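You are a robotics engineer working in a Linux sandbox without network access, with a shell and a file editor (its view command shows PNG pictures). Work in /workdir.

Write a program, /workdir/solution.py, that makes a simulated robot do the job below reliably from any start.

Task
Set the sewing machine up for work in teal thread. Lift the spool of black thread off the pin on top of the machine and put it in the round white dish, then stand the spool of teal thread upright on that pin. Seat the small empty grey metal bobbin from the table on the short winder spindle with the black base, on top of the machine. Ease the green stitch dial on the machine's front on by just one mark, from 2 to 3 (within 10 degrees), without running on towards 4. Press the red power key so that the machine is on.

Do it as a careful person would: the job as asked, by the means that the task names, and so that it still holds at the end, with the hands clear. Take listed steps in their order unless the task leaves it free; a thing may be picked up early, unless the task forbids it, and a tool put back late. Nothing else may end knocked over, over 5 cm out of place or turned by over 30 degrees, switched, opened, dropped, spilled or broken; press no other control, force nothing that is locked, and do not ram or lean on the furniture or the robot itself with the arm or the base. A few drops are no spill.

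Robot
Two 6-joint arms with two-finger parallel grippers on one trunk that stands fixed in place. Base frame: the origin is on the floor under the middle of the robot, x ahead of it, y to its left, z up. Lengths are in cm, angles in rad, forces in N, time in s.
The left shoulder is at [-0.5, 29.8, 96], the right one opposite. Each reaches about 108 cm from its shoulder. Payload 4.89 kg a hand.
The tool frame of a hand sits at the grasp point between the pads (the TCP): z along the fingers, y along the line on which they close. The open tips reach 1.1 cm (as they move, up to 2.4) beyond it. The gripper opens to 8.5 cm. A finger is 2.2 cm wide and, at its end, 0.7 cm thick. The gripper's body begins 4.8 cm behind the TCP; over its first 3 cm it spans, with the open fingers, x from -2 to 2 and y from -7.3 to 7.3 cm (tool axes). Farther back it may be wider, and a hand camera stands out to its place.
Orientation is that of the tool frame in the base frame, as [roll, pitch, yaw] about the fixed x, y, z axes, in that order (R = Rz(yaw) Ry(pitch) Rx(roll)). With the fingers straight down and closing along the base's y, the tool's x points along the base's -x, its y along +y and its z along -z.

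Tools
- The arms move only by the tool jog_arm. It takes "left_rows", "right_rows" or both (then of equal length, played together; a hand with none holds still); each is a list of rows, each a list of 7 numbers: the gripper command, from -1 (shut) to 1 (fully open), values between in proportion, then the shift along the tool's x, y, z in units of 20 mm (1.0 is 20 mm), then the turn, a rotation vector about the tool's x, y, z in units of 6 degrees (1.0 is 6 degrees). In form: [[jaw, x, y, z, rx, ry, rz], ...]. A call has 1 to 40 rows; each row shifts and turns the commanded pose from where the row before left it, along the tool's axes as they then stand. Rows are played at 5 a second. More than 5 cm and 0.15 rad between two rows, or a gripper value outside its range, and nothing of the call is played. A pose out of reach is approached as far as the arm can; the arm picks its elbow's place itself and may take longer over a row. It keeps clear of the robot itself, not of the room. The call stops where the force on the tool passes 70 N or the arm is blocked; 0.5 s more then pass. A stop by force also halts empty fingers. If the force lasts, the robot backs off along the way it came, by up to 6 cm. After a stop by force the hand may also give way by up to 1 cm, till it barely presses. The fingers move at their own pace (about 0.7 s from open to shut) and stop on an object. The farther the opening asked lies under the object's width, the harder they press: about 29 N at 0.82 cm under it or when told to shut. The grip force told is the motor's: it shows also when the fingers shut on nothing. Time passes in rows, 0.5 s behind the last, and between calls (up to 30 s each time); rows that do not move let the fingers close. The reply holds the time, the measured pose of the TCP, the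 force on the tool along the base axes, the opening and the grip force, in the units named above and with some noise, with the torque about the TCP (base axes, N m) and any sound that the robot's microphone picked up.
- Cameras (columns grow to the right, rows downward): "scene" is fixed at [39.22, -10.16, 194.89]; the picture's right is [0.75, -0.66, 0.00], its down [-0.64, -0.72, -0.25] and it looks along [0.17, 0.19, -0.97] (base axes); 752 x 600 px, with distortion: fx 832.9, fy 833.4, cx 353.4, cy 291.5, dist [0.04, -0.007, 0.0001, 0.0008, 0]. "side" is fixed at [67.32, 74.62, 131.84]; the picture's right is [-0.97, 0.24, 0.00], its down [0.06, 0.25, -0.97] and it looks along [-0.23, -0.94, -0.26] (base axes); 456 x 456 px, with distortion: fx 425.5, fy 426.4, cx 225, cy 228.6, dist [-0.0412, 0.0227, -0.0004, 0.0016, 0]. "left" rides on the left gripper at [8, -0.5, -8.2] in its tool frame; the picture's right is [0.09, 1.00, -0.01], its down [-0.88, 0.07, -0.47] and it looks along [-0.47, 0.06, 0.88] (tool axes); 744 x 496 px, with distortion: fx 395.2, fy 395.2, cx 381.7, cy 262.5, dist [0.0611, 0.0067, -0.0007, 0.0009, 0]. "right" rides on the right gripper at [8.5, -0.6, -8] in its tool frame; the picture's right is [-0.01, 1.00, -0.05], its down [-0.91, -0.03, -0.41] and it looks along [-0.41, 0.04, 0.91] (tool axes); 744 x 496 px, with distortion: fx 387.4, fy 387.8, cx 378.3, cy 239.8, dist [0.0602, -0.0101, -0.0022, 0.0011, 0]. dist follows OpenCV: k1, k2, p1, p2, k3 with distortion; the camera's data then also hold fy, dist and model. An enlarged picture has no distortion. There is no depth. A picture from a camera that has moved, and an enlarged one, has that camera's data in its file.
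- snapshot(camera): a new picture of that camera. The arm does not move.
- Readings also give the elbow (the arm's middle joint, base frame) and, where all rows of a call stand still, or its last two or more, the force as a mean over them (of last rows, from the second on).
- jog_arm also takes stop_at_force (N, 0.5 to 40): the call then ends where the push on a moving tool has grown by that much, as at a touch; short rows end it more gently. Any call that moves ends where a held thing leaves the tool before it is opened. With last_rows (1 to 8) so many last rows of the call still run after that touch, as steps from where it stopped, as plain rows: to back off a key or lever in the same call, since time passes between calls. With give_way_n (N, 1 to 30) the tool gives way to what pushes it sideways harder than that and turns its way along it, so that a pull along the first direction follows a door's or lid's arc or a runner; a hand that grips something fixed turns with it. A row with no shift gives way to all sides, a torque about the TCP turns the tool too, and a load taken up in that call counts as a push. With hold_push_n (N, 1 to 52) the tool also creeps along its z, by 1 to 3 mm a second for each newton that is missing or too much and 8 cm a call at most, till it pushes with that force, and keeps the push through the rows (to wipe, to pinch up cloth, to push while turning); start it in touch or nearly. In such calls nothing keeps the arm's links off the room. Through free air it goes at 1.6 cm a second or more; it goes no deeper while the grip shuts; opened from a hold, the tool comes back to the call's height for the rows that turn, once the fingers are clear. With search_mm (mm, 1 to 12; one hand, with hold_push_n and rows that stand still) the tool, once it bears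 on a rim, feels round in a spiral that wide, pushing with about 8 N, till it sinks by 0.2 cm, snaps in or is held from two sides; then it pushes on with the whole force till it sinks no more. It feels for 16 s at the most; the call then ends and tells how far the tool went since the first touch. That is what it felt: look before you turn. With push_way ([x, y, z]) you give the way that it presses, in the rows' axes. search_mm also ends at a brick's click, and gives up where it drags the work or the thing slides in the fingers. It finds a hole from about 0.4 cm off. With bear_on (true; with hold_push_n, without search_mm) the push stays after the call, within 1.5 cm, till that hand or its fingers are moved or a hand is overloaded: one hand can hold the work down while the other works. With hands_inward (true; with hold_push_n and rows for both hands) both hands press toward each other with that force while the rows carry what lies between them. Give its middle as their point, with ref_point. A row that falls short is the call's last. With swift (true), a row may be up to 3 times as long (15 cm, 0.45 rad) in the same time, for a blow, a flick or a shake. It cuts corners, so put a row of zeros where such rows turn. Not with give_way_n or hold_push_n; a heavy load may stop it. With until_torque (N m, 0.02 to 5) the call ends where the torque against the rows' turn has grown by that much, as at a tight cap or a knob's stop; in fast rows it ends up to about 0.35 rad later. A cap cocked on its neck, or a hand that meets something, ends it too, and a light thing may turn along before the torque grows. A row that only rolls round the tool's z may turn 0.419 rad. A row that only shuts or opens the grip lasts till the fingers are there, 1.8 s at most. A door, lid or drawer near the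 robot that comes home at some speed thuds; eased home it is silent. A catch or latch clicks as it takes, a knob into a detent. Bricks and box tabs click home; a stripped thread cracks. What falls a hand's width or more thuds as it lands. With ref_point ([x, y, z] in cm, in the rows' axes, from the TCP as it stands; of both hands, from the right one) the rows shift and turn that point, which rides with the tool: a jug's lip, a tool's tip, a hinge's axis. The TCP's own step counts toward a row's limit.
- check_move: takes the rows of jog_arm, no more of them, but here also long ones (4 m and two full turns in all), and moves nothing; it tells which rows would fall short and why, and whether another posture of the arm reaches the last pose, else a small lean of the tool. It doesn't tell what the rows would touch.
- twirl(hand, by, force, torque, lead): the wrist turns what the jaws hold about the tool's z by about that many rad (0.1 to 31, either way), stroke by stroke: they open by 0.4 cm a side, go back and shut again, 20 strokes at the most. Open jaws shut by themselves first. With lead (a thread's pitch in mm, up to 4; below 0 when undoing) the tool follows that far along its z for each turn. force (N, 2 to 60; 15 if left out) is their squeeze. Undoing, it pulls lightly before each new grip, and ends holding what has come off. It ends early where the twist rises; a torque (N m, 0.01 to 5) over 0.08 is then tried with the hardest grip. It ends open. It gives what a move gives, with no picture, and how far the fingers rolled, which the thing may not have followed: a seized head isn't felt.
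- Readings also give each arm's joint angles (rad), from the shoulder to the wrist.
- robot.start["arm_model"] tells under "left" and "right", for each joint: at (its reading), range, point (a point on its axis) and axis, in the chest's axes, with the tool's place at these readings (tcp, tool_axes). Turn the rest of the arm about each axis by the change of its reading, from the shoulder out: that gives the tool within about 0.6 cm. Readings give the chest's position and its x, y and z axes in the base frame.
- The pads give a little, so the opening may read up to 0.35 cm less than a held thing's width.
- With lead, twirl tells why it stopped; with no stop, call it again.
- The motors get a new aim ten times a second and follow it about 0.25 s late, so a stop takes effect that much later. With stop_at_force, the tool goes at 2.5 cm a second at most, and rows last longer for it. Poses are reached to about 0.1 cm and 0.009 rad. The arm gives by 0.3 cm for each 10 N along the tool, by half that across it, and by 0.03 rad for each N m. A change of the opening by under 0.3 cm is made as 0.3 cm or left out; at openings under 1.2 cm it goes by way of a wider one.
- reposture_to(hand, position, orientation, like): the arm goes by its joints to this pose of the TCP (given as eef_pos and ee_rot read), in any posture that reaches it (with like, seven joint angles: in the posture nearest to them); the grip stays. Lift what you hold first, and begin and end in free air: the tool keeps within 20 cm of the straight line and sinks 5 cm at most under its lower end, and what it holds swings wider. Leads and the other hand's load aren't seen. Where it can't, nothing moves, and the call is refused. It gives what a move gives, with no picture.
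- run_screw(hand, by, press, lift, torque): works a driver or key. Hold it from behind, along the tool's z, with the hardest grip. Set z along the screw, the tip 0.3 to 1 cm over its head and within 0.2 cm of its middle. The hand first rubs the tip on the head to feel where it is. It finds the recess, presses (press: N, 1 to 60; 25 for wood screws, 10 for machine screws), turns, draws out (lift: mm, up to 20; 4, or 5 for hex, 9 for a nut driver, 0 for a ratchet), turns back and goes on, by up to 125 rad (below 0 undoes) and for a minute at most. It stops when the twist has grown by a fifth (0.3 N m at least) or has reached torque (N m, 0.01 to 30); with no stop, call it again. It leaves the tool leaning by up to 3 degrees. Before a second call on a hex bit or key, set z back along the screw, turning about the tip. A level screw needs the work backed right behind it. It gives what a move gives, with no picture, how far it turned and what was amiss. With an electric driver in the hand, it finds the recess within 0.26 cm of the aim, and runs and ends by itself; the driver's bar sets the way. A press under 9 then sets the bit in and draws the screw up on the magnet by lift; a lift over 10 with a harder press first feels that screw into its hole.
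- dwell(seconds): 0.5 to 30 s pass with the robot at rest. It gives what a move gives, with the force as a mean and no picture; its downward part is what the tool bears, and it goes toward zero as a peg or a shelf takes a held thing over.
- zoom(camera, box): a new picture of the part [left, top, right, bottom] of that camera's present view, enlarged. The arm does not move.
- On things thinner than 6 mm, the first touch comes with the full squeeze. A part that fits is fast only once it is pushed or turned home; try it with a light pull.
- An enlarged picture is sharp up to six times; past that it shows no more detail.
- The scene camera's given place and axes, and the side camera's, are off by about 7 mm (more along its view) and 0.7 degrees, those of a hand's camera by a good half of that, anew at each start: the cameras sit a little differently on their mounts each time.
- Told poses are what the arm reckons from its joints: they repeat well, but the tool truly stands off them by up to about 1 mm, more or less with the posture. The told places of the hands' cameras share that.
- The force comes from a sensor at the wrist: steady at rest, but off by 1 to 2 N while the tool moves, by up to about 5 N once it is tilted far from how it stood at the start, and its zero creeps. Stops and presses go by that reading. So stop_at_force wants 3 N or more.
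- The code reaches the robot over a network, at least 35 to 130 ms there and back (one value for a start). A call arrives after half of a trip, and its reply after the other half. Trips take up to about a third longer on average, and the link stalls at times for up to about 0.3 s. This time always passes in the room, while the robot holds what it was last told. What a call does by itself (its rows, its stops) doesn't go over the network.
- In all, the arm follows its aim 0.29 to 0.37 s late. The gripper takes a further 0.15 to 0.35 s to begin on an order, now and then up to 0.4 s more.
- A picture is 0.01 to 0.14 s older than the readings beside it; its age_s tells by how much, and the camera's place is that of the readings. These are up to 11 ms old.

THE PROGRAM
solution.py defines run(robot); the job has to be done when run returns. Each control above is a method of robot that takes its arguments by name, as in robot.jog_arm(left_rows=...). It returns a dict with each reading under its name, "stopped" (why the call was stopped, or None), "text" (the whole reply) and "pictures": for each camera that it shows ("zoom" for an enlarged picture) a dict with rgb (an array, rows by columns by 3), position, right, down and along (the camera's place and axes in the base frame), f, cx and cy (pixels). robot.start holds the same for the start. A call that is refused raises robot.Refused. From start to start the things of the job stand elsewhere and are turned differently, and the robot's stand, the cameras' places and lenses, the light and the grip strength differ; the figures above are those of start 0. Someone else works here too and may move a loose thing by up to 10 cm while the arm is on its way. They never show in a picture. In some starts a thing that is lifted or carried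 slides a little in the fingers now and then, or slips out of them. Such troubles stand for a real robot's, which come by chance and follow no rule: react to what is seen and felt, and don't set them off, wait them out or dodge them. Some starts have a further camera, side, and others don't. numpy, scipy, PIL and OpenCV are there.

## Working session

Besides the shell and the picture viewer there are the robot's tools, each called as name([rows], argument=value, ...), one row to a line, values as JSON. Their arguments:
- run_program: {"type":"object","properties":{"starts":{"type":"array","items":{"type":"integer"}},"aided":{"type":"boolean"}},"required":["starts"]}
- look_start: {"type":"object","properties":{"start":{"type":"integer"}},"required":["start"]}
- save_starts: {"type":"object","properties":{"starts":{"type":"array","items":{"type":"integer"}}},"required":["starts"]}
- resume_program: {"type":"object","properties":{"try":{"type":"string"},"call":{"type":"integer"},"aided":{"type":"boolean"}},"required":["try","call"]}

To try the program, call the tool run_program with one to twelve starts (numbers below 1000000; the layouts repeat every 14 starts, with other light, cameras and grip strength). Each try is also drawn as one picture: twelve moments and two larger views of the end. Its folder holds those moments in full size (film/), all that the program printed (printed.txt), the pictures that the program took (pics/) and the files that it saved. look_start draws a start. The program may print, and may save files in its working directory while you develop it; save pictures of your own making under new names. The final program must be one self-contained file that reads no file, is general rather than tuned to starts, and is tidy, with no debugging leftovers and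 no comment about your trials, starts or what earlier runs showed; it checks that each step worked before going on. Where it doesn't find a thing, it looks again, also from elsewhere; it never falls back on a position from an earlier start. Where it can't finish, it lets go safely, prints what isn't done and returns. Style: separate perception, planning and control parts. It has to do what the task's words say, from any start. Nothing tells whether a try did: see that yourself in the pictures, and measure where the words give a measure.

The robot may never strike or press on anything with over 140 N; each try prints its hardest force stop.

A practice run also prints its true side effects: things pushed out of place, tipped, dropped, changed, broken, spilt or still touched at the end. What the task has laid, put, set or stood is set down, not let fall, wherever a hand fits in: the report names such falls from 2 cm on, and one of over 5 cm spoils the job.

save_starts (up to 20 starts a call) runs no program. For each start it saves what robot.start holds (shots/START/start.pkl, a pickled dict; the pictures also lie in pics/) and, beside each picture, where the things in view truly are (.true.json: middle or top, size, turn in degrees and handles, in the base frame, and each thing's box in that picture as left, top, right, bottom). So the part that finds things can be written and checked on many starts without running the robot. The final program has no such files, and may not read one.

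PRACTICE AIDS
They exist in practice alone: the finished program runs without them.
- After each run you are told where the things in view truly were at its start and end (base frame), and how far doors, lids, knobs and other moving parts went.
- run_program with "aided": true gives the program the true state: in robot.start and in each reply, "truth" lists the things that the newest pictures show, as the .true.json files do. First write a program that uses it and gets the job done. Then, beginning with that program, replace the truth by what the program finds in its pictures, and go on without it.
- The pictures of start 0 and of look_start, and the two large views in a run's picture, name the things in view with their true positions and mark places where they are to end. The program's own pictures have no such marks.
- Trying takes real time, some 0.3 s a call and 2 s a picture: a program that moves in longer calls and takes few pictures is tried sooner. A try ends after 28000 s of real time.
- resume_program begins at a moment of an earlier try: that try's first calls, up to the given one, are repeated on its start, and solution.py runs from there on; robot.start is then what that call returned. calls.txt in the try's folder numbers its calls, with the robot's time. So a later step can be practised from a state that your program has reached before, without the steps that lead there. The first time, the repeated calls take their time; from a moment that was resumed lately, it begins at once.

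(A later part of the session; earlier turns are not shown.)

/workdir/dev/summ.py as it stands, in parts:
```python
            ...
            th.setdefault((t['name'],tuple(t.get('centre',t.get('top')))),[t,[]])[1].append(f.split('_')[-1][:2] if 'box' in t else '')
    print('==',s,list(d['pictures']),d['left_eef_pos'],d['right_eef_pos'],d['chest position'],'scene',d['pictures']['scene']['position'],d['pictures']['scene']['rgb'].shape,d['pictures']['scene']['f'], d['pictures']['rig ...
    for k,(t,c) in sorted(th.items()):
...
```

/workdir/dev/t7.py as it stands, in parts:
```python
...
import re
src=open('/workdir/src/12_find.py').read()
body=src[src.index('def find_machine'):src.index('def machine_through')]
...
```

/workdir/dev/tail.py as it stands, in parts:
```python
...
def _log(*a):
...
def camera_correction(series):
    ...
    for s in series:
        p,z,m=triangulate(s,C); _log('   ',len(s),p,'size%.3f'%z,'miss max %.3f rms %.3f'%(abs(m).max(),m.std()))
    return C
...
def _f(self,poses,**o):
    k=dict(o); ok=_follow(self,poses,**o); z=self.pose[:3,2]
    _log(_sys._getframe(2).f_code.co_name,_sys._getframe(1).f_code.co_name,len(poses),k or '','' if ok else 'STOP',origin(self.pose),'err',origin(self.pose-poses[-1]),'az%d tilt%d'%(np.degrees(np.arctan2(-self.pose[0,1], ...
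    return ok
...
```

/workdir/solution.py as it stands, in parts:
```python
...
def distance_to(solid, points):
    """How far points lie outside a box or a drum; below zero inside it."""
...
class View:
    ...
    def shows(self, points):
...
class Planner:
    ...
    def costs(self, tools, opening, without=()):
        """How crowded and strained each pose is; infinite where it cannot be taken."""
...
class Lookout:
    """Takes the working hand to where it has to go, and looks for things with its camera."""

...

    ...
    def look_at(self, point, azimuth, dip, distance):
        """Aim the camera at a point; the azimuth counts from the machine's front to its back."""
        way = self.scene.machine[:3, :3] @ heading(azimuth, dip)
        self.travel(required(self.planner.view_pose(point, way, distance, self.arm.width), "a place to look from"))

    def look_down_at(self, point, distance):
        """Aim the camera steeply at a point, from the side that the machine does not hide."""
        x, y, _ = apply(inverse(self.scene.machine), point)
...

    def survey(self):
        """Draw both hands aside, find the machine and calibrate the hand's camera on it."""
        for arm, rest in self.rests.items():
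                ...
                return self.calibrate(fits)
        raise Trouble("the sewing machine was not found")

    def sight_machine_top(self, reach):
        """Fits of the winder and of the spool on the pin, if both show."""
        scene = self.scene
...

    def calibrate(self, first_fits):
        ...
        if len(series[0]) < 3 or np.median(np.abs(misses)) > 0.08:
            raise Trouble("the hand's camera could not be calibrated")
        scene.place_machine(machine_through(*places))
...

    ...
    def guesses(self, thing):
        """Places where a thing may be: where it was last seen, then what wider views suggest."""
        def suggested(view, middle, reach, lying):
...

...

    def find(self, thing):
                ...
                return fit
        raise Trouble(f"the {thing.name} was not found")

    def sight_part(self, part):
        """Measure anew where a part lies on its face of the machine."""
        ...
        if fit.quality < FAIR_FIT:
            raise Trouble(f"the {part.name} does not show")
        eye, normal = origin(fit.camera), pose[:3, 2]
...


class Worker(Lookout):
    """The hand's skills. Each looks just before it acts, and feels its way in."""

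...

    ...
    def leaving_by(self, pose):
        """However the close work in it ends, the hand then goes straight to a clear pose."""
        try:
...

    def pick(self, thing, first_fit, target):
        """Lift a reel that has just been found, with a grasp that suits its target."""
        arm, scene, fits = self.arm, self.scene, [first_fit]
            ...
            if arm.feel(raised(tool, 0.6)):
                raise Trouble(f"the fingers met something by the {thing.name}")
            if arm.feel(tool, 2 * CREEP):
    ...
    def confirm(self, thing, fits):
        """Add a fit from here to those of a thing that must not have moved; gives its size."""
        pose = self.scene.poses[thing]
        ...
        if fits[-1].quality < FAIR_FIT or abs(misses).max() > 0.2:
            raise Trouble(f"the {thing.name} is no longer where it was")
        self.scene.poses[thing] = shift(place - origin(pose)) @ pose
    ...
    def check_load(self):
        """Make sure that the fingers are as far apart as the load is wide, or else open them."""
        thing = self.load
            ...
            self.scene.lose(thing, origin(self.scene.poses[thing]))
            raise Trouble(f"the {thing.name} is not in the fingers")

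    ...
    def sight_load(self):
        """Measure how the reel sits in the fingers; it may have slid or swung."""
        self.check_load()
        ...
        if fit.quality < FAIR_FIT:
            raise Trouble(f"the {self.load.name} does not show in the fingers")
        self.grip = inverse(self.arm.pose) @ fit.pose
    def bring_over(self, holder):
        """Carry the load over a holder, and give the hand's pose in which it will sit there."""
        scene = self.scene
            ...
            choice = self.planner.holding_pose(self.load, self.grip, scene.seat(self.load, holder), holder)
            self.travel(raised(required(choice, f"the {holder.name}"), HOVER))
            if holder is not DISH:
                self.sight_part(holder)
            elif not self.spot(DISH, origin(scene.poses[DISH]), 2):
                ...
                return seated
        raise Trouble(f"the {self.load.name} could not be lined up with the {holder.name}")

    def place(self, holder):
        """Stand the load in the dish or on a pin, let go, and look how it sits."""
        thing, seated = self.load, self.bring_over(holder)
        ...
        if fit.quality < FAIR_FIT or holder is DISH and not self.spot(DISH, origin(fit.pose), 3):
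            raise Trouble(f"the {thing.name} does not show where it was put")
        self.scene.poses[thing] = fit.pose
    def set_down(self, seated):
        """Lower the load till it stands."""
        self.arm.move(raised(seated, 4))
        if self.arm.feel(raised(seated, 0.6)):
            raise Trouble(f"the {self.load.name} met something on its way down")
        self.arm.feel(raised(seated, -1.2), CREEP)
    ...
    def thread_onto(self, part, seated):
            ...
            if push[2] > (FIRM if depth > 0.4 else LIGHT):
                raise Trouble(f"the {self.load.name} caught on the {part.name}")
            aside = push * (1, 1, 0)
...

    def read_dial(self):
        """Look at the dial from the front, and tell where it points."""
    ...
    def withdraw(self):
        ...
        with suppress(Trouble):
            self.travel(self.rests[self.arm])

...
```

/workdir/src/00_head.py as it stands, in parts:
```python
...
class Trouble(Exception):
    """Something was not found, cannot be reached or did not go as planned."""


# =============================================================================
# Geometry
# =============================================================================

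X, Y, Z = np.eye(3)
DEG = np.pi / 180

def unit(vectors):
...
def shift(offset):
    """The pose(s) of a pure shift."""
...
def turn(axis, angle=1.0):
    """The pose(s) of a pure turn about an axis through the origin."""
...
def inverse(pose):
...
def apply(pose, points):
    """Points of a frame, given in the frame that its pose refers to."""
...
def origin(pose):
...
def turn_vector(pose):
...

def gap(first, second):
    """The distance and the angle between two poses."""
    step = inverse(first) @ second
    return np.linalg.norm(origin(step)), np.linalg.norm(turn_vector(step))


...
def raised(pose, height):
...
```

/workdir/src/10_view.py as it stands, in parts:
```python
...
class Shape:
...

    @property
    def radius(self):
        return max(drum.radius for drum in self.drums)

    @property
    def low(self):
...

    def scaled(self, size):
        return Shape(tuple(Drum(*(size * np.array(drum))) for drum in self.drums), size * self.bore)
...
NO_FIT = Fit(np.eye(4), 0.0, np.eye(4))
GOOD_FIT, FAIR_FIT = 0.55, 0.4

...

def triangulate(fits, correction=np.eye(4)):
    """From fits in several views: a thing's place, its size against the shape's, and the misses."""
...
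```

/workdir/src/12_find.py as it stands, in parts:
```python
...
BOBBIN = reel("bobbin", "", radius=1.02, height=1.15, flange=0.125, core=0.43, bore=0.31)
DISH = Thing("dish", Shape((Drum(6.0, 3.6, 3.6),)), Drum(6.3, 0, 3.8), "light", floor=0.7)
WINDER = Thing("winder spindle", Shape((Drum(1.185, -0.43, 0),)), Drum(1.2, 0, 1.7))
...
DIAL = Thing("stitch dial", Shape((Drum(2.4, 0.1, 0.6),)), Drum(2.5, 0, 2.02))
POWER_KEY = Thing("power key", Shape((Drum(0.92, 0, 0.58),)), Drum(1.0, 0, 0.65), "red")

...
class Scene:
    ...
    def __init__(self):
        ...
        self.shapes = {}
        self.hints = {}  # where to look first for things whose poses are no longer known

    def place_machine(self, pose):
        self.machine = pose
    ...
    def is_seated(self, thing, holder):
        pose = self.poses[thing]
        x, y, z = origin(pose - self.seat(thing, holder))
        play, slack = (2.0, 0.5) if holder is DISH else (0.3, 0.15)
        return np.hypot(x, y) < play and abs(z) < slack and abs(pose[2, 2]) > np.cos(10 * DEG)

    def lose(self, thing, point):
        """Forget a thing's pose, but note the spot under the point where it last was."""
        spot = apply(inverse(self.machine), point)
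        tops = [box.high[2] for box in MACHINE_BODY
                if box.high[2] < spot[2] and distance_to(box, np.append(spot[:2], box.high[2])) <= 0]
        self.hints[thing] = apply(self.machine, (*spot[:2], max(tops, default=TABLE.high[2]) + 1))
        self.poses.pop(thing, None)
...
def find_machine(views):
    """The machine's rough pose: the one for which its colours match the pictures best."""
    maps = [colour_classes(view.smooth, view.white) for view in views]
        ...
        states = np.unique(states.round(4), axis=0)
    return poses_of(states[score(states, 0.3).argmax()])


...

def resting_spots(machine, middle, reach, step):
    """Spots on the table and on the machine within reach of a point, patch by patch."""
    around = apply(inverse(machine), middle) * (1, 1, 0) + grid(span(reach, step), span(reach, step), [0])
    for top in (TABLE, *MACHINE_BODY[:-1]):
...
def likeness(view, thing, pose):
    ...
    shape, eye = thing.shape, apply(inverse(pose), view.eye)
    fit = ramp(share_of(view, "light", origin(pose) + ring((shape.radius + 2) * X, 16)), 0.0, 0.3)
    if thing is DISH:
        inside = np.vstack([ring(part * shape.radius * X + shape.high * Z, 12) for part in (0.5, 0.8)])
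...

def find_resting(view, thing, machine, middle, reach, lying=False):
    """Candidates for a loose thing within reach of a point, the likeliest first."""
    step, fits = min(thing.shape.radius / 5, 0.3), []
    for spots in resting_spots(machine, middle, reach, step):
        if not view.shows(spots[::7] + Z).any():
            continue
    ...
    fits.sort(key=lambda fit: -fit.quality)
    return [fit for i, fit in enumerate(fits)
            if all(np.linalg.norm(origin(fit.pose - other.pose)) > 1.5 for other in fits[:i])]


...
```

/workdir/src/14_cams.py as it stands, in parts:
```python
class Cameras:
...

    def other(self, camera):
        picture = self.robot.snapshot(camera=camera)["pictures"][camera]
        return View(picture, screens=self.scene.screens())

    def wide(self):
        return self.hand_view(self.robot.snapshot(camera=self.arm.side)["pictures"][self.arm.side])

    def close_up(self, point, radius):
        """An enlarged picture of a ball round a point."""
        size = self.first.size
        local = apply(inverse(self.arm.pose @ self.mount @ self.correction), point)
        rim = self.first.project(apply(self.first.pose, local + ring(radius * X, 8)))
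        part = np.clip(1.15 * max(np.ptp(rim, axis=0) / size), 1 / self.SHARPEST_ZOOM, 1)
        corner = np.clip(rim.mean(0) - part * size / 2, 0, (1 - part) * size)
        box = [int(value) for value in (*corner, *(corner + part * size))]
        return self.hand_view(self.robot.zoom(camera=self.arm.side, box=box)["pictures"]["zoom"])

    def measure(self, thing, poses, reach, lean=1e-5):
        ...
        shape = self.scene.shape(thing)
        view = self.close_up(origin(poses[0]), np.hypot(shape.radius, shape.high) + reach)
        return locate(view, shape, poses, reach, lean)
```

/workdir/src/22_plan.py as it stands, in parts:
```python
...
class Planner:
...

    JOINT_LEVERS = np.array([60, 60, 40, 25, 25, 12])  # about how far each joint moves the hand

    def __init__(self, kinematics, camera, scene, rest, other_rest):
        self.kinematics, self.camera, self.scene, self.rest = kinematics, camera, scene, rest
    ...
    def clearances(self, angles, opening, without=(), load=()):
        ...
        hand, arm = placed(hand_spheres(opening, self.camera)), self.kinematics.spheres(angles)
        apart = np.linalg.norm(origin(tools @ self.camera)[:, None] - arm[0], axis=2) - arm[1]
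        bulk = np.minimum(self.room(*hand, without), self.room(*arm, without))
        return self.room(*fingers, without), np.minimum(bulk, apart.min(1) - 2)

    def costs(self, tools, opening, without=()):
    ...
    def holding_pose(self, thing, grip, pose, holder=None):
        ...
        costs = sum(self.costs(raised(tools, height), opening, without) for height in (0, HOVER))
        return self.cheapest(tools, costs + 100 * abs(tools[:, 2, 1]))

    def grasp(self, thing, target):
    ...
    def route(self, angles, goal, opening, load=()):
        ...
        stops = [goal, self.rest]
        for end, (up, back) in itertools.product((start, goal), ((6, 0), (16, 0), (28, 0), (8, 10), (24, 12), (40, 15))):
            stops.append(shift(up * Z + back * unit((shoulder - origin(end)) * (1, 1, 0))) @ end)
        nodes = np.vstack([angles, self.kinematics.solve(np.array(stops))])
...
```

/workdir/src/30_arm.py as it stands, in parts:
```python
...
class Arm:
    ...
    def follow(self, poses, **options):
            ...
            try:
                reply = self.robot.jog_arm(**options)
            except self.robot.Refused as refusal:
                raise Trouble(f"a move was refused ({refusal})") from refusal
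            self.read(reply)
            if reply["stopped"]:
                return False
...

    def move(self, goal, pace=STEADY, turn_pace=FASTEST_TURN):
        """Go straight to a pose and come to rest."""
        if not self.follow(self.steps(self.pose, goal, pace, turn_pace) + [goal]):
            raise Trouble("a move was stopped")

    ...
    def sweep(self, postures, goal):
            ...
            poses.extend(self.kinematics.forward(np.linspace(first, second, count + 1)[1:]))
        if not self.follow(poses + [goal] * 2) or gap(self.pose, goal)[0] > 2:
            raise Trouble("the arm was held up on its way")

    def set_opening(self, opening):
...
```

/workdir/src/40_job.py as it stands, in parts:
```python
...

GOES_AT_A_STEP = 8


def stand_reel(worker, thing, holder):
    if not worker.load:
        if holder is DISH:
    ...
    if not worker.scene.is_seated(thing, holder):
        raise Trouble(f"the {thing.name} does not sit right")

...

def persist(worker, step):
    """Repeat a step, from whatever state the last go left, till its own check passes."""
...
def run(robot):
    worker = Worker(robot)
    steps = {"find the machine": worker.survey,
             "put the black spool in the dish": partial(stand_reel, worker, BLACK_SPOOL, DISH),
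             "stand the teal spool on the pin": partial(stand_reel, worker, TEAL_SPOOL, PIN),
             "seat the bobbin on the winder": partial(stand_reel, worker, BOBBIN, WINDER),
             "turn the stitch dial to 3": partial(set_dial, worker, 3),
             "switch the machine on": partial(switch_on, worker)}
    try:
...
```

```bash
cd /workdir && cp -r src /tmp/src_v1 && python - <<'EOF'
def sub(p,*pairs):
    s=open(p).read()
    for a,b in pairs:
        assert s.count(a)==1,(p,a,s.count(a))
        s=s.replace(a,b)
    open(p,'w').write(s)

sub('src/00_head.py',('''    """Something was not found, cannot be reached or did not go as planned."""
''','''    """Something was not found, cannot be reached or did not go as planned."""


def call(robot, control, **arguments):
    try:
        return getattr(robot, control)(**arguments)
    except robot.Refused as refusal:
        raise Trouble(f"{control} was refused ({refusal})") from refusal
'''),
('''def gap(first, second):
    """The distance and the angle between two poses."""
    step = inverse(first) @ second
    return np.linalg.norm(origin(step)), np.linalg.norm(turn_vector(step))
''','''def apart(first, second):
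    """The distance between poses."""
    return np.linalg.norm(origin(first) - origin(second), axis=-1)


def gap(first, second):
    """The distance and the angle between two poses."""
    return apart(first, second), np.linalg.norm(turn_vector(inverse(first) @ second))
'''))

s=open('src/10_view.py').read()
s=s[:s.index('def triangulate')]+'''def corrected(fit, correction):
    """A fit as it comes out once its camera's pose is corrected."""
    camera = fit.camera @ correction
    return Fit(camera @ inverse(fit.camera) @ fit.pose, fit.quality, camera)


def triangulate(fits):
    """From fits in several views: a thing's place, its size against the shape's, and the misses."""
    rows, values = [[0, 0, 0, 1]], [1]
    for fit in fits:
        ray = origin(fit.pose - fit.camera)
        trust = np.eye(3) - 0.7 * np.outer(unit(ray), unit(ray))
        rows.extend(trust @ np.column_stack([np.eye(3), -ray]))
        values.extend(trust @ origin(fit.camera))
    solution = np.linalg.lstsq(rows, values, rcond=None)[0]
    return solution[:3], solution[3], (rows @ solution - values)[1:]


def camera_correction(series):
    """The change to the camera's pose under which each series of fits meets in one point."""
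    def correction(values):
        return shift(values[:3]) @ turn(values[3:])

    def misses(values):
        trial, prior = correction(values), values * np.repeat((0.02, 1.0), 3)
        spreads = [triangulate([corrected(fit, trial) for fit in fits])[2] for fits in series]
        return np.concatenate([*spreads, prior])

    return correction(least_squares(misses, np.zeros(6), loss="soft_l1", f_scale=0.03).x)

'''
open('src/10_view.py','w').write(s)

sub('src/12_find.py',
('Drum(1.0, 0, 0.65), "red")','Drum(1.0, 0, 0.65))'),
('''        self.hints = {}  # where to look first for things whose poses are no longer known
''','''        self.hints = {}  # where to look first for things whose poses are no longer known
        self.snags = []  # poses of the hand in which the fingers met something unforeseen
'''),
('''        pose = self.poses[thing]
        x, y, z = origin(pose - self.seat(thing, holder))
        play, slack = (2.0, 0.5) if holder is DISH else (0.3, 0.15)
        return np.hypot(x, y) < play and abs(z) < slack and abs(pose[2, 2]) > np.cos(10 * DEG)
''','''        pose = self.poses[thing]
        x, y, z = origin(pose - self.seat(thing, holder))
        if holder is DISH:
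            return np.hypot(x, y) < 3.0 and z < 1.0
        return np.hypot(x, y) < 0.35 and abs(z) < 0.2 and abs(pose[2, 2]) > np.cos(10 * DEG)

    def is_taken(self, pose, thing):
        """Whether something else is known to be at a pose that is in question for a reel."""
        others = [other for other in REELS if other is not thing and other in self.poses]
        return any(apart(pose, self.poses[other]) < 2 for other in others)
'''),
('DISH = Thing("dish"','REELS = (BLACK_SPOOL, TEAL_SPOOL, BOBBIN)\nDISH = Thing("dish"'),
('''    """The machine's rough pose: the one for which its colours match the pictures best."""''',
 '''    """The machine's rough pose: the one for which its colours match the pictures best, if any do."""'''),
('''    return poses_of(states[score(states, 0.3).argmax()])
''','''    scores = score(states, 0.3)
    return poses_of(states[scores.argmax()]) if scores.max() > 5 else None
'''),
('''def resting_spots(machine, middle, reach, step):
    """Spots on the table and on the machine within reach of a point, patch by patch."""
    around =''','''def resting_spots(scene, middle, reach, step):
    """Spots on the table and on the machine within reach of a point, patch by patch."""
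    machine = scene.machine
    around ='''),
('''def find_resting(view, thing, machine, middle, reach, lying=False):''','''def find_resting(view, thing, scene, middle, reach, lying):'''),
('''    for spots in resting_spots(machine, middle, reach, step):
''','''    for spots in resting_spots(scene, middle, reach, step):
'''),
('''    return [fit for i, fit in enumerate(fits)
            if all(np.linalg.norm(origin(fit.pose - other.pose)) > 1.5 for other in fits[:i])]
''','''    return [fit for i, fit in enumerate(fits) if all(apart(fit.pose, other.pose) > 1.5 for other in fits[:i])]
'''),
('''    fit = ramp(share_of(view, "light", origin(pose) + ring((shape.radius + 2) * X, 16)), 0.0, 0.3)
''','''    surroundings = origin(pose) + ring((shape.radius + 2) * X, 16)
    fit = 0.65 + 0.35 * ramp(share_of(view, "light", surroundings), 0.0, 0.3)
'''))

sub('src/14_cams.py',
('''    def other(self, camera):
        picture = self.robot.snapshot(camera=camera)["pictures"][camera]
        return View(picture, screens=self.scene.screens())

    def wide(self):
        return self.hand_view(self.robot.snapshot(camera=self.arm.side)["pictures"][self.arm.side])

    def close_up(self, point, radius):
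        """An enlarged picture of a ball round a point."""
        size = self.first.size
        local = apply(inverse(self.arm.pose @ self.mount @ self.correction), point)
        rim = self.first.project(apply(self.first.pose, local + ring(radius * X, 8)))
''','''    def snapshot(self, camera):
        return call(self.robot, "snapshot", camera=camera)["pictures"][camera]

    def other(self, camera):
        return View(self.snapshot(camera), screens=self.scene.screens())

    def wide(self):
        return self.hand_view(self.snapshot(self.arm.side))

    def rim(self, tool, point, radius):
        """The pixels at which the rim of a ball round a point shows from a pose of the hand."""
        local = apply(inverse(tool @ self.mount @ self.correction), point)
        return self.first.project(apply(self.first.pose, local + ring(radius * X, 8)))

    def backed_off(self, tool, point, radius):
        """A pose of the hand, drawn back on a level till a ball below it is in the picture."""
        poses = shift(np.outer(np.arange(0, 14, 2), unit(tool[:3, 0] * (1, 1, 0)))) @ tool
        return next((pose for pose in poses if self.rim(pose, point, radius)[:, 1].min() > 0), tool)

    def close_up(self, point, radius):
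        """An enlarged picture of a ball round a point."""
        size, rim = self.first.size, self.rim(self.arm.pose, point, radius)
'''),
('''        return self.hand_view(self.robot.zoom(camera=self.arm.side, box=box)["pictures"]["zoom"])''',
 '''        return self.hand_view(call(self.robot, "zoom", camera=self.arm.side, box=box)["pictures"]["zoom"])'''))

sub('src/22_plan.py',
('''        apart = np.linalg.norm(origin(tools @ self.camera)[:, None] - arm[0], axis=2) - arm[1]
        bulk = np.minimum(self.room(*hand, without), self.room(*arm, without))
        return self.room(*fingers, without), np.minimum(bulk, apart.min(1) - 2)
''','''        camera_to_arm = np.linalg.norm(origin(tools @ self.camera)[:, None] - arm[0], axis=2) - arm[1] - 2
        bulk = np.minimum(self.room(*hand, without), self.room(*arm, without))
        return self.room(*fingers, without), np.minimum(bulk, camera_to_arm.min(1))
'''),
('''        return self.cheapest(tools, costs + 100 * abs(tools[:, 2, 1]))
''','''        for snag in self.scene.snags:
            costs += 40 * (apart(tools, snag) < 5) * (tools[:, :3, 1] @ snag[:3, 1]) ** 8
        return self.cheapest(tools, costs + 100 * abs(tools[:, 2, 1]))
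'''),
('''        for end, (up, back) in itertools.product((start, goal), ((6, 0), (16, 0), (28, 0), (8, 10), (24, 12), (40, 15))):
''','''        for end, (up, back) in itertools.product((start, goal), self.DETOURS):
'''),
('''# about how far each joint moves the hand
''','''# about how far each joint moves the hand
    DETOURS = ((6, 0), (16, 0), (28, 0), (8, 10), (24, 12), (40, 15))  # up, and toward the shoulder
'''))

sub('src/30_arm.py',
('''            try:
                reply = self.robot.jog_arm(**options)
            except self.robot.Refused as refusal:
                raise Trouble(f"a move was refused ({refusal})") from refusal
''','''            reply = call(self.robot, "jog_arm", **options)
'''),
('''gap(self.pose, goal)[0] > 2:
            raise Trouble("the arm was held up on its way")
''','''apart(self.pose, goal) > 2:
            raise Trouble("the arm was held up on its way")

    def swing(self, goal):
        """Go by the joints straight to a pose, through free air."""
        angles = self.kinematics.solve(goal[None])[0]
        if np.isnan(angles[0]):
            raise Trouble("a pose lies out of reach")
        self.sweep([self.angles, angles], goal)
'''))
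EOF
cat > src/32_skills.py <<'EOF'

# =============================================================================
# Control: looking round, and handling things
# =============================================================================

class Lookout:
    """Takes the working hand to where it has to go, and looks for things with its camera."""

    TOP_MIDDLE = (1, 4, 2)  # between the winder and the spool pin, in the machine's frame
    # Azimuth, dip and distance of the looks at the machine's top that calibrate the camera.
    CALIBRATION_LOOKS = ((95, 40, 20), (45, 35, 18), (0, 50, 20), (-50, 55, 21), (-105, 62, 22))
    # Places round the machine, in its frame, that the hand looks over for a missing thing.
    SEARCH_PLACES = ((-20, -8), (-20, 22), (0, -14), (15, 2), (15, 26), (0, 42))

    def __init__(self, robot):
        self.scene = Scene()
        self.arm, self.idle_arm = Arm(robot, "right"), Arm(robot, "left")
        self.cameras = Cameras(robot, self.arm, self.scene)
        self.rest, self.idle_rest = (rest_pose(arm.side, arm.pose[2, 3]) for arm in (self.arm, self.idle_arm))
        self.planner = Planner(self.arm.kinematics, self.cameras.mount, self.scene, self.rest, self.idle_rest)
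        self.overview = []
        self.load, self.grip = None, None  # the reel in the hand, and its pose in the tool's frame

    def travel(self, goal):
        load = []
        if self.load:
            radius, *ends = self.load.bulk
            load = [(*apply(self.grip, end * Z), radius) for end in ends]
        self.arm.sweep(self.planner.route(self.arm.angles, goal, self.arm.width, load), goal)

    def draw_aside(self):
        if self.scene.machine is None:
            self.arm.swing(self.rest)
        else:
            self.travel(self.rest)

    def look_at(self, point, azimuth, dip, distance):
        """Aim the camera at a point; the azimuth counts from the machine's front to its back."""
        way = self.scene.machine[:3, :3] @ heading(azimuth, dip)
        choice = self.planner.view_pose(point, way, distance, self.arm.width)
        self.travel(required(choice, "a place to look from"))

    def look_down_at(self, point, distance):
        """Aim the camera steeply at a point, from the side that the machine does not hide."""
        x, y, _ = apply(inverse(self.scene.machine), point)
        self.look_at(point, np.arctan2(np.clip(y + 15, 0, 25) - y, -x), 62 * DEG, distance)

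    def take_overview(self):
        self.draw_aside()
        self.overview = [self.cameras.other("scene"), self.cameras.wide()]

    def survey(self):
        """Draw both hands aside, find the machine and calibrate the hand's camera on it."""
        scene = self.scene
        self.idle_arm.swing(self.idle_rest)
        self.take_overview()
        views = self.overview + [self.cameras.other(self.idle_arm.side)]
        machine = find_machine(views)
        for swing in np.array((0, -35, 35)) * DEG:
            if machine is not None:
                scene.place_machine(machine)
                self.look_at(apply(machine, self.TOP_MIDDLE), 45 * DEG + swing, 55 * DEG, 30)
            elif scene.machine is None:
                self.arm.swing(raised(self.rest, 8) @ turn(self.rest[2, :3], swing))
            views.append(self.cameras.wide())
            machine = find_machine(views)
            if machine is not None:
                scene.place_machine(machine)
                fits = self.sight_machine_top(reach=2.5)
                if fits:
                    return self.calibrate(fits)
        raise Trouble("the sewing machine was not found")

    def sight_machine_top(self, reach):
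        """Fits of the winder and of the spool on the pin, if both show."""
        scene = self.scene
        fits = (self.cameras.measure(WINDER, [scene.poses[WINDER]], reach),
                self.cameras.measure(BLACK_SPOOL, [scene.seat(BLACK_SPOOL, PIN)], reach))
        return fits if min(fit.quality for fit in fits) > GOOD_FIT else ()

    def calibrate(self, first_fits):
        """Look at the machine's top from all round, and correct the camera till the looks agree."""
        scene, series = self.scene, [[fit] for fit in first_fits]
        scene.place_machine(machine_through(*(origin(fit.pose) for fit in first_fits)))
        for azimuth, dip, distance in self.CALIBRATION_LOOKS:
            self.look_at(apply(scene.machine, self.TOP_MIDDLE), azimuth * DEG, dip * DEG, distance)
            for fits, fit in zip(series, self.sight_machine_top(reach=2.2 if len(series[0]) < 3 else 1.2)):
                fits.append(fit)
            change = camera_correction(series)
            self.cameras.correction = self.cameras.correction @ change
            series = [[corrected(fit, change) for fit in fits] for fits in series]
            places, sizes, misses = zip(*map(triangulate, series))
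            scene.place_machine(machine_through(*places))
        if len(series[0]) < 4 or np.median(np.abs(misses)) > 0.08:
            self.cameras.correction = np.eye(4)
            raise Trouble("the hand's camera could not be calibrated")
        scene.poses[BLACK_SPOOL] = shift(places[1])
        for thing, size in zip((WINDER, BLACK_SPOOL), sizes):
            scene.shapes[thing] = thing.shape.scaled(size)
        for view in self.overview:
            view.screens = scene.screens()

    def spot(self, thing, middle, reach):
        """Look for a loose thing round a point, from where the hand is."""
        view = self.cameras.close_up(middle, reach + thing.shape.radius)
        for lying in (False, True) if thing in REELS else (False,):
            for fit in find_resting(view, thing, self.scene, middle, reach, lying)[:3]:
                if thing in REELS:
                    if fit.quality < POOR_FIT or self.scene.is_taken(fit.pose, thing):
                        continue
                    fit = self.cameras.measure(thing, [fit.pose], 1.0, lean=0.2 if lying else 1e-5)
                if fit.quality > GOOD_FIT:
                    return fit
        raise Trouble(f"the {thing.name} does not show")

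    def guesses(self, thing):
        """Places where a thing may be: where it was last seen, then what wider views suggest."""
        def suggested(views, middle, reach):
            for lying, view in itertools.product((False, True) if thing in REELS else (False,), views):
                for fit in find_resting(view, thing, scene, middle, reach, lying)[:2]:
                    if fit.quality > FAIR_FIT and not (thing in REELS and scene.is_taken(fit.pose, thing)):
                        yield origin(fit.pose)

        scene = self.scene
        if thing in scene.poses or thing in scene.hints:
            yield origin(scene.poses[thing]) if thing in scene.poses else scene.hints[thing]
            self.take_overview()
        yield from suggested(self.overview, apply(scene.machine, (-6, 10, 0)), 40)
        for place in self.SEARCH_PLACES:
            middle = apply(scene.machine, (*place, TABLE.high[2]))
            with suppress(Trouble):
                self.look_down_at(middle, 38)
                yield from suggested([self.cameras.wide()], middle, 20)

    def find(self, thing):
        """Find a loose thing, and end with the camera aimed at it."""
        for place in self.guesses(thing):
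            with suppress(Trouble):
                for _ in range(2):
                    self.look_down_at(place, 22 + thing.shape.radius)
                    fit = self.spot(thing, place, 13)
                    if np.linalg.norm(origin(fit.pose) - place) < 5:
                        self.scene.poses[thing] = fit.pose
                        return fit
                    place = origin(fit.pose)
        raise Trouble(f"the {thing.name} was not found")

    def sight(self, part):
        """Measure anew where the dish stands, or where a part lies on its face of the machine."""
        pose = self.scene.poses[part]
        if part is DISH:
            try:
                self.scene.poses[DISH] = self.spot(DISH, origin(pose), 2).pose
            except Trouble:
                self.find(DISH)
            return
        fit = self.cameras.measure(part, [pose], 0.8)
        if fit.quality < FAIR_FIT:
            raise Trouble(f"the {part.name} does not show")
        eye, normal = origin(fit.camera), pose[:3, 2]
        ray = origin(fit.pose) - eye
        place = eye + ray * ((origin(pose) - eye) @ normal) / (ray @ normal)
        self.scene.poses[part] = shift(place - origin(pose)) @ pose


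class Worker(Lookout):
    """The hand's skills. Each looks just before it acts, and feels its way in."""

    # Where a reel is aimed, against the middle of a pin, after it has caught so many times.
    AIMS = np.vstack([np.zeros((2, 3)), ring(0.2 * X, 6)[[0, 2, 4, 1, 3, 5]]])

    def __init__(self, robot):
        super().__init__(robot)
        self.picked_at = None
        self.catches = {PIN: 0, WINDER: 0}

    @contextmanager
    def leaving_by(self, pose):
        """However the close work in it ends, the hand then goes straight to a clear pose."""
        try:
            yield
        finally:
            try:
                self.arm.move(pose)
            except Trouble:
                self.arm.feel(pose, force=LIGHT)

    def lookout_over(self, tool, pose, radius):
        """The pose over a grasp or a seat from which the camera has what is there in view."""
        return self.cameras.backed_off(raised(tool, HOVER), origin(pose), radius + 0.5)

    def pick(self, thing, first_fit, target):
        """Lift a reel that has just been found, with a grasp that suits its target."""
        arm, scene, fits = self.arm, self.scene, [first_fit]
        tool = required(self.planner.grasp(thing, target), f"the {thing.name}")
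        grip = inverse(tool) @ scene.poses[thing]
        arm.opening = HANDLING[thing].opening
        self.travel(self.lookout_over(tool, scene.poses[thing], thing.shape.extent))
        self.confirm(thing, fits)
        tool = scene.poses[thing] @ inverse(grip)
        with self.leaving_by(raised(tool, HOVER)):
            arm.move(raised(tool, HOVER), raised(tool, 4))
            if arm.feel(raised(tool, 0.6)):
                scene.snags.append(arm.pose)
                raise Trouble(f"the fingers met something by the {thing.name}")
            if arm.feel(tool, 2 * CREEP):
                arm.nudge(0.15 * Z)
            scene.shapes[thing] = scene.shape(thing).scaled(self.confirm(thing, fits))
            arm.set_opening(0)
            self.load, self.grip = thing, grip if grip[2, 2] < 0 else grip @ turn(X, np.pi)
            self.picked_at = tool
            del scene.poses[thing]
            self.check_load()
        self.check_load()

    def confirm(self, thing, fits):
        """Add a fit from here to those of a thing that must not have moved; gives its size."""
        pose = self.scene.poses[thing]
        fits.append(self.cameras.measure(thing, [pose], 0.6))
        place, size, misses = triangulate(fits)
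        if fits[-1].quality < FAIR_FIT or abs(misses).max() > 0.2:
            raise Trouble(f"the {thing.name} is no longer where it was")
        self.scene.poses[thing] = shift(place - origin(pose)) @ pose
        return size

    def check_load(self):
        """Make sure that the fingers are as far apart as the load is wide, or else open them."""
        thing = self.load
        if thing and abs(self.arm.width + 0.2 - 2 * self.scene.shape(thing).radius) > 0.5:
            self.release()
            self.scene.lose(thing, origin(self.scene.poses[thing]))
            raise Trouble(f"the {thing.name} is not in the fingers")

    def release(self):
        self.scene.poses[self.load] = self.arm.pose @ self.grip
        self.arm.set_opening(HANDLING[self.load].opening)
        self.load = None

    def sight_load(self):
        """Measure how the reel sits in the fingers; it may have slid or swung."""
        self.check_load()
        pinch = shift(apply(self.grip, self.load.shape.high * Z))
        swings = pinch @ turn(Y, np.array(sorted(span(36, 6), key=abs)) * DEG) @ inverse(pinch)
        for reach in (1.0, 2.0):
            fit = self.cameras.measure(self.load, self.arm.pose @ swings @ self.grip, reach, lean=0.2)
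            if fit.quality > GOOD_FIT:
                break
        if fit.quality < FAIR_FIT:
            raise Trouble(f"the {self.load.name} does not show in the fingers")
        self.grip = inverse(self.arm.pose) @ fit.pose

    def bring_over(self, holder):
        """Carry the load over a holder, and give the hand's pose in which it will sit there."""
        scene = self.scene
        for _ in range(4):
            choice = self.planner.holding_pose(self.load, self.grip, scene.seat(self.load, holder), holder)
            planned = required(choice, f"the {holder.name}")
            lookout = self.lookout_over(planned, scene.poses[holder], min(holder.shape.radius, 3))
            self.travel(lookout)
            self.sight(holder)
            self.sight_load()
            seated = aligned(planned, self.grip, scene.seat(self.load, holder))
            distance, angle = np.maximum(gap(planned, seated), gap(lookout, self.arm.pose))
            if distance < 1 and angle < 6 * DEG:
                return seated
        raise Trouble(f"the {self.load.name} could not be lined up with the {holder.name}")

    def place(self, holder):
        """Stand the load in the dish or on a pin, let go, and look how it sits."""
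        thing, seated = self.load, self.bring_over(holder)
        with self.leaving_by(raised(seated, HOVER)):
            if holder is DISH:
                self.set_down(seated)
            else:
                self.thread_onto(holder, seated)
            self.release()
        self.arm.move(self.lookout_over(seated, self.scene.poses[thing], thing.shape.extent))
        fit = self.cameras.measure(thing, [self.scene.poses[thing]], 1.0, lean=0.2)
        if fit.quality < FAIR_FIT:
            raise Trouble(f"the {thing.name} does not show where it was put")
        self.scene.poses[thing] = fit.pose
        if holder is DISH:
            self.sight(DISH)

    def set_down(self, seated):
        """Lower the load till it stands."""
        self.arm.move(raised(seated, HOVER), raised(seated, 4))
        if self.arm.feel(raised(seated, 0.6)):
            self.scene.snags.append(self.arm.pose)
            raise Trouble(f"the {self.load.name} met something on its way down")
        self.arm.feel(raised(seated, -1.2), CREEP)
        self.check_load()

    def thread_onto(self, part, seated):
        """Lower the load over a pin or spindle, yielding to its sideways push, and press it home."""
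        def height():
            return origin(arm.pose - seated)[2]

        arm, length = self.arm, part.bulk.high
        aim = shift(self.AIMS[self.catches[part] % len(self.AIMS)]) @ seated
        arm.move(raised(aim, HOVER), raised(aim, length + 0.5))
        arm.move(raised(aim, length + 0.15))
        free = arm.force
        for _ in range(30):
            push, depth = arm.force - free, length - height()
            if depth > 1.0:
                break
            if push[2] > (FIRM if depth > 0.4 else LIGHT):
                self.catches[part] += 1
                raise Trouble(f"the {self.load.name} caught on the {part.name}")
            aside = push * (1, 1, 0)
            arm.nudge(arm.GIVE * np.clip(np.linalg.norm(aside) - 0.7, 0, 5) * unit(aside) - CREEP * Z)
        arm.feel(raised(arm.pose, 0.5 - height()), SLOW, LIGHT)
        for force in (LIGHT, FIRM):
            if height() > 0.15:
                arm.feel(raised(arm.pose, -1.5 - height()), CREEP, force)
        self.check_load()

EOF
python - <<'EOF'
old=open('/tmp/src_v1/32_skills.py').read()
rest=old[old.index('    def read_dial'):].replace('self.sight_part(','self.sight(').replace('self.travel(self.rests[self.arm])','self.draw_aside()')
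open('/workdir/src/32_skills.py','a').write(rest)
def sub(p,*pairs):
    s=open(p).read()
    for a,b in pairs:
        assert s.count(a)==1,(p,a,s.count(a))
        s=s.replace(a,b)
    open(p,'w').write(s)
sub('/workdir/src/30_arm.py',('''    def move(self, goal, pace=STEADY, turn_pace=FASTEST_TURN):
        """Go straight to a pose and come to rest."""
        if not self.follow(self.steps(self.pose, goal, pace, turn_pace) + [goal]):
''','''    def move(self, *goals, turn_pace=FASTEST_TURN):
        """Go straight from pose to pose, and come to rest at the last."""
        legs = [self.steps(*leg, STEADY, turn_pace) for leg in zip((self.pose, *goals), goals)]
        if not self.follow([*itertools.chain(*legs), goals[-1]]):
'''))
sub('/workdir/src/10_view.py',('GOOD_FIT, FAIR_FIT = 0.55, 0.4','GOOD_FIT, FAIR_FIT, POOR_FIT = 0.55, 0.4, 0.3'),
('''    def scaled(self''','''    @property
    def extent(self):
        return np.hypot(self.radius, self.high)

    def scaled(self'''))
sub('/workdir/src/14_cams.py',('np.hypot(shape.radius, shape.high)','shape.extent'))
EOF
head -c 300 /tmp/src_v1/32_skills.py | cat -A | head -3; tail -c 50 /tmp/src_v1/30_arm.py | cat -A; head -c 100 src/40_job.py | cat -A | head -2
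```

```text
# =============================================================================$
# Control: looking round, and handling things$
# =============================================================================$
pening$
            self.follow([self.pose] * 2)$
$
$
# =============================================================================$
# The job$
```

```bash
cd /workdir && sed -i '1d' src/32_skills.py && cat > dev/sub.py <<'EOF'
def sub(p,*pairs):
    p='/workdir/'+p; s=open(p).read()
    for a,b in pairs:
        assert s.count(a)==1,(p,a,s.count(a))
        s=s.replace(a,b)
    open(p,'w').write(s)
def between(p,a,b,new):
    p='/workdir/'+p; s=open(p).read(); i=s.index(a); j=s.index(b,i) if b else len(s)
    open(p,'w').write(s[:i]+new+s[j:])
EOF
cd dev && python - <<'EOF'
from sub import *
between('src/32_skills.py','    def survey(self):','    def sight_machine_top','''    def survey(self):
        """Draw both hands aside, find the machine and calibrate the hand's camera on it."""
        scene = self.scene
        self.idle_arm.swing(self.idle_rest)
        self.take_overview()
        views = self.overview + [self.cameras.other(self.idle_arm.side)]
        for swing in np.array((0, -35, 35)) * DEG:
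            with suppress(Trouble):
                scene.place_machine(find_machine(views))
            if scene.machine is None:
                self.arm.swing(raised(self.rest, 5) @ turn(self.rest[2, :3], swing))
            else:
                self.look_at(apply(scene.machine, self.TOP_MIDDLE), 45 * DEG + swing, 55 * DEG, 30)
            views.append(self.cameras.wide())
            with suppress(Trouble):
                scene.place_machine(find_machine(views))
                return self.calibrate()
        raise Trouble("the sewing machine was not found")

''')
sub('src/32_skills.py',
('''        """Fits of the winder and of the spool on the pin, if both show."""''','''        """Fits of the winder and of the spool on the pin."""'''),
('''        return fits if min(fit.quality for fit in fits) > GOOD_FIT else ()
''','''        if min(fit.quality for fit in fits) < GOOD_FIT:
            raise Trouble("the machine's top does not show")
        return fits
'''),
('def calibrate(self, first_fits):','def calibrate(self):'),
('''        scene, series = self.scene, [[fit] for fit in first_fits]
        scene.place_machine(machine_through(*(origin(fit.pose) for fit in first_fits)))
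        for azimuth, dip, distance in self.CALIBRATION_LOOKS:
            self.look_at(apply(scene.machine, self.TOP_MIDDLE), azimuth * DEG, dip * DEG, distance)
            for fits, fit in zip(series, self.sight_machine_top(reach=2.2 if len(series[0]) < 3 else 1.2)):
                fits.append(fit)
            change = camera_correction(series)
            self.cameras.correction = self.cameras.correction @ change
            series = [[corrected(fit, change) for fit in fits] for fits in series]
            places, sizes, misses = zip(*map(triangulate, series))
            scene.place_machine(machine_through(*places))
        if len(series[0]) < 4 or''','''        scene, sightings = self.scene, [self.sight_machine_top(reach=2.5)]
        scene.place_machine(machine_through(*(origin(fit.pose) for fit in sightings[0])))
        for azimuth, dip, distance in self.CALIBRATION_LOOKS:
            with suppress(Trouble):
                self.look_at(apply(scene.machine, self.TOP_MIDDLE), azimuth * DEG, dip * DEG, distance)
                sightings.append(self.sight_machine_top(reach=2.2 if len(sightings) < 3 else 1.2))
            change = camera_correction(list(zip(*sightings)))
            self.cameras.correction = self.cameras.correction @ change
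            sightings = [[corrected(fit, change) for fit in fits] for fits in sightings]
            places, sizes, misses = zip(*map(triangulate, zip(*sightings)))
            scene.place_machine(machine_through(*places))
        if len(sightings) < 4 or'''),
('''    def sight(self, part):''','''    def is_still_there(self, thing):
        if thing not in self.scene.poses:
            return False
        pose = self.scene.poses[thing]
        self.look_down_at(origin(pose), 22)
        return self.cameras.measure(thing, [pose], 1.0).quality > FAIR_FIT

    def sight(self, part):'''))
sub('src/12_find.py',
(', if any do."""','."""'),
('''    return poses_of(states[scores.argmax()]) if scores.max() > 5 else None
''','''    if scores.max() < 5:
        raise Trouble("the sewing machine does not show")
    return poses_of(states[scores.argmax()])
'''),
('''def resting_spots(scene, middle''','def resting_spots(machine, middle'),
('''    machine = scene.machine
    around''','    around'),
('''    for spots in resting_spots(scene, middle, reach, step):
        if not view.shows(spots[::7] + Z).any():
            continue
''','''    for spots in resting_spots(scene.machine, middle, reach, step):
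        if not view.shows(spots[::7] + Z).any():
            continue
        if thing in REELS and DISH in scene.poses:
            in_dish = distance_to(DISH.bulk, apply(inverse(scene.poses[DISH]), spots + Z)) < 0
            spots[in_dish] += DISH.floor * Z
'''))
between('src/40_job.py','GOES_AT_A_STEP','def stand_reel','''GOES_AT_A_STEP = 10
SEATS = {BLACK_SPOOL: DISH, TEAL_SPOOL: PIN, BOBBIN: WINDER}


def look_round(worker):
    """Find the machine, and the small things on the table so that the hand keeps clear of them."""
    worker.survey()
    for thing in (TEAL_SPOOL, BOBBIN):
        with suppress(Trouble):
            worker.find(thing)


''')
sub('src/40_job.py',('''def stand_reel(worker, thing, holder):
''','''def stand_reel(worker, thing):
    holder = SEATS[thing]
'''),
('''def persist(''','''def look_over(worker):
    """Make sure that every reel has stayed where it was put."""
    for thing in [worker.load] if worker.load else SEATS:
        if not worker.is_still_there(thing):
            stand_reel(worker, thing)


def persist('''),
('"find the machine": worker.survey','"find the machine": partial(look_round, worker)'),
('BLACK_SPOOL, DISH),','BLACK_SPOOL),'),('TEAL_SPOOL, PIN),','TEAL_SPOOL),'),('BOBBIN, WINDER),','BOBBIN),'),
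('partial(switch_on, worker)}','partial(switch_on, worker),\n             "look the work over": partial(look_over, worker)}'))
sub('dev/tail.py',('p,z,m=triangulate(s,C)','p,z,m=triangulate([corrected(f,C) for f in s])'))
EOF
cat > inject.py <<'EOF'


# ---- development only: faults on purpose ----
_PLAN=__PLAN__
_W=[None]; _S={}
_winit=Worker.__init__
def _wi(self,robot):
    _winit(self,robot); _W[0]=self
    seed=int(abs(robot.start['right_eef_pos'][0]*100+robot.start['pictures']['right']['f']*977))
    rng=np.random.default_rng(seed); _S['rng']=rng
    _S['todo']={t:_PLAN[t.name][rng.integers(len(_PLAN[t.name]))] for t in REELS if t.name in _PLAN}
    print('INJECT',{t.name:v for t,v in _S['todo'].items()})
Worker.__init__=_wi
_f2=Arm.follow
def _f3(self,poses,**o):
    w=_W[0]; todo=_S['todo'].get(w.load) if w and w.load else None
    if todo and todo[0]=='drop':
        path=np.cumsum([apart(a,b) for a,b in zip([self.pose,*poses],poses)])+_S.get(('path',w.load),0)
        if path[-1]>todo[1]:
            k=int(np.argmax(path>todo[1])); del _S['todo'][w.load]
            _f2(self,poses[:k+1]); self.opening=self.width+0.9; _f2(self,[self.pose]*2); self.opening=0; _f2(self,[self.pose]*2)
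            _log('DROPPED',origin(self.pose)); return False
        _S['path',w.load]=path[-1]
    return _f2(self,poses,**o)
Arm.follow=_f3
_bo=Worker.bring_over
def _b(self,holder):
    seated=_bo(self,holder); todo=_S['todo'].get(self.load)
    if todo and todo[0]=='bias':
        a=_S.setdefault(('a',self.load),_S['rng'].uniform(0,6.28)); return shift(todo[1]*heading(a,0))@seated
    return seated
Worker.bring_over=_b
_pk=Worker.pick
def _p(self,thing,*a):
    _pk(self,thing,*a); todo=_S['todo'].get(thing)
    if todo and todo[0]=='tip':
        del _S['todo'][thing]; arm=self.arm; M=self.scene.machine
        if thing is BLACK_SPOOL: spot=apply(M,(-17,19,TABLE.high[2]))
        else: spot=origin(self.picked_at@self.grip)+thing.shape.low*Z
        best=None
        for tilt in (todo[1],):
            tools=shift(spot+(thing.shape.extent+0.25)*Z)@turn(Z,span(180,10)*DEG)@turn(Y,tilt*DEG)@inverse(self.grip)
            c=self.planner.costs(tools,HANDLING[thing].opening)+self.planner.costs(raised(tools,8),5)+_S['rng'].uniform(0,6,len(tools))
            best=tools[c.argmin()]; _log('tip cost',c.min())
        self.travel(raised(best,8)); arm.feel(best); arm.set_opening(HANDLING[thing].opening+1); arm.move(raised(best,8)); arm.set_opening(0); self.check_load()
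Worker.pick=_p
EOF
cat > build.sh <<'EOF'
#!/bin/bash
cd /workdir
if [ "$1" = final ]; then cat src/*.py > solution.py
elif [ -n "$1" ]; then (cat src/*.py dev/tail.py; sed "s/__PLAN__/$1/" dev/inject.py) > solution.py
else cat src/*.py dev/tail.py > solution.py; fi
python -c "import solution" && wc -l solution.py; rm -rf __pycache__
EOF
sed -i "s/_log(_sys._getframe(2).f_code.co_name,_sys._getframe(1).f_code.co_name,/_log(*[n for n in (_sys._getframe(i+1).f_code.co_name for i in (4,3,2,1)) if n[0] not in '_<'][-2:],/" tail.py; ./build.sh
```

```text
1668 solution.py
```

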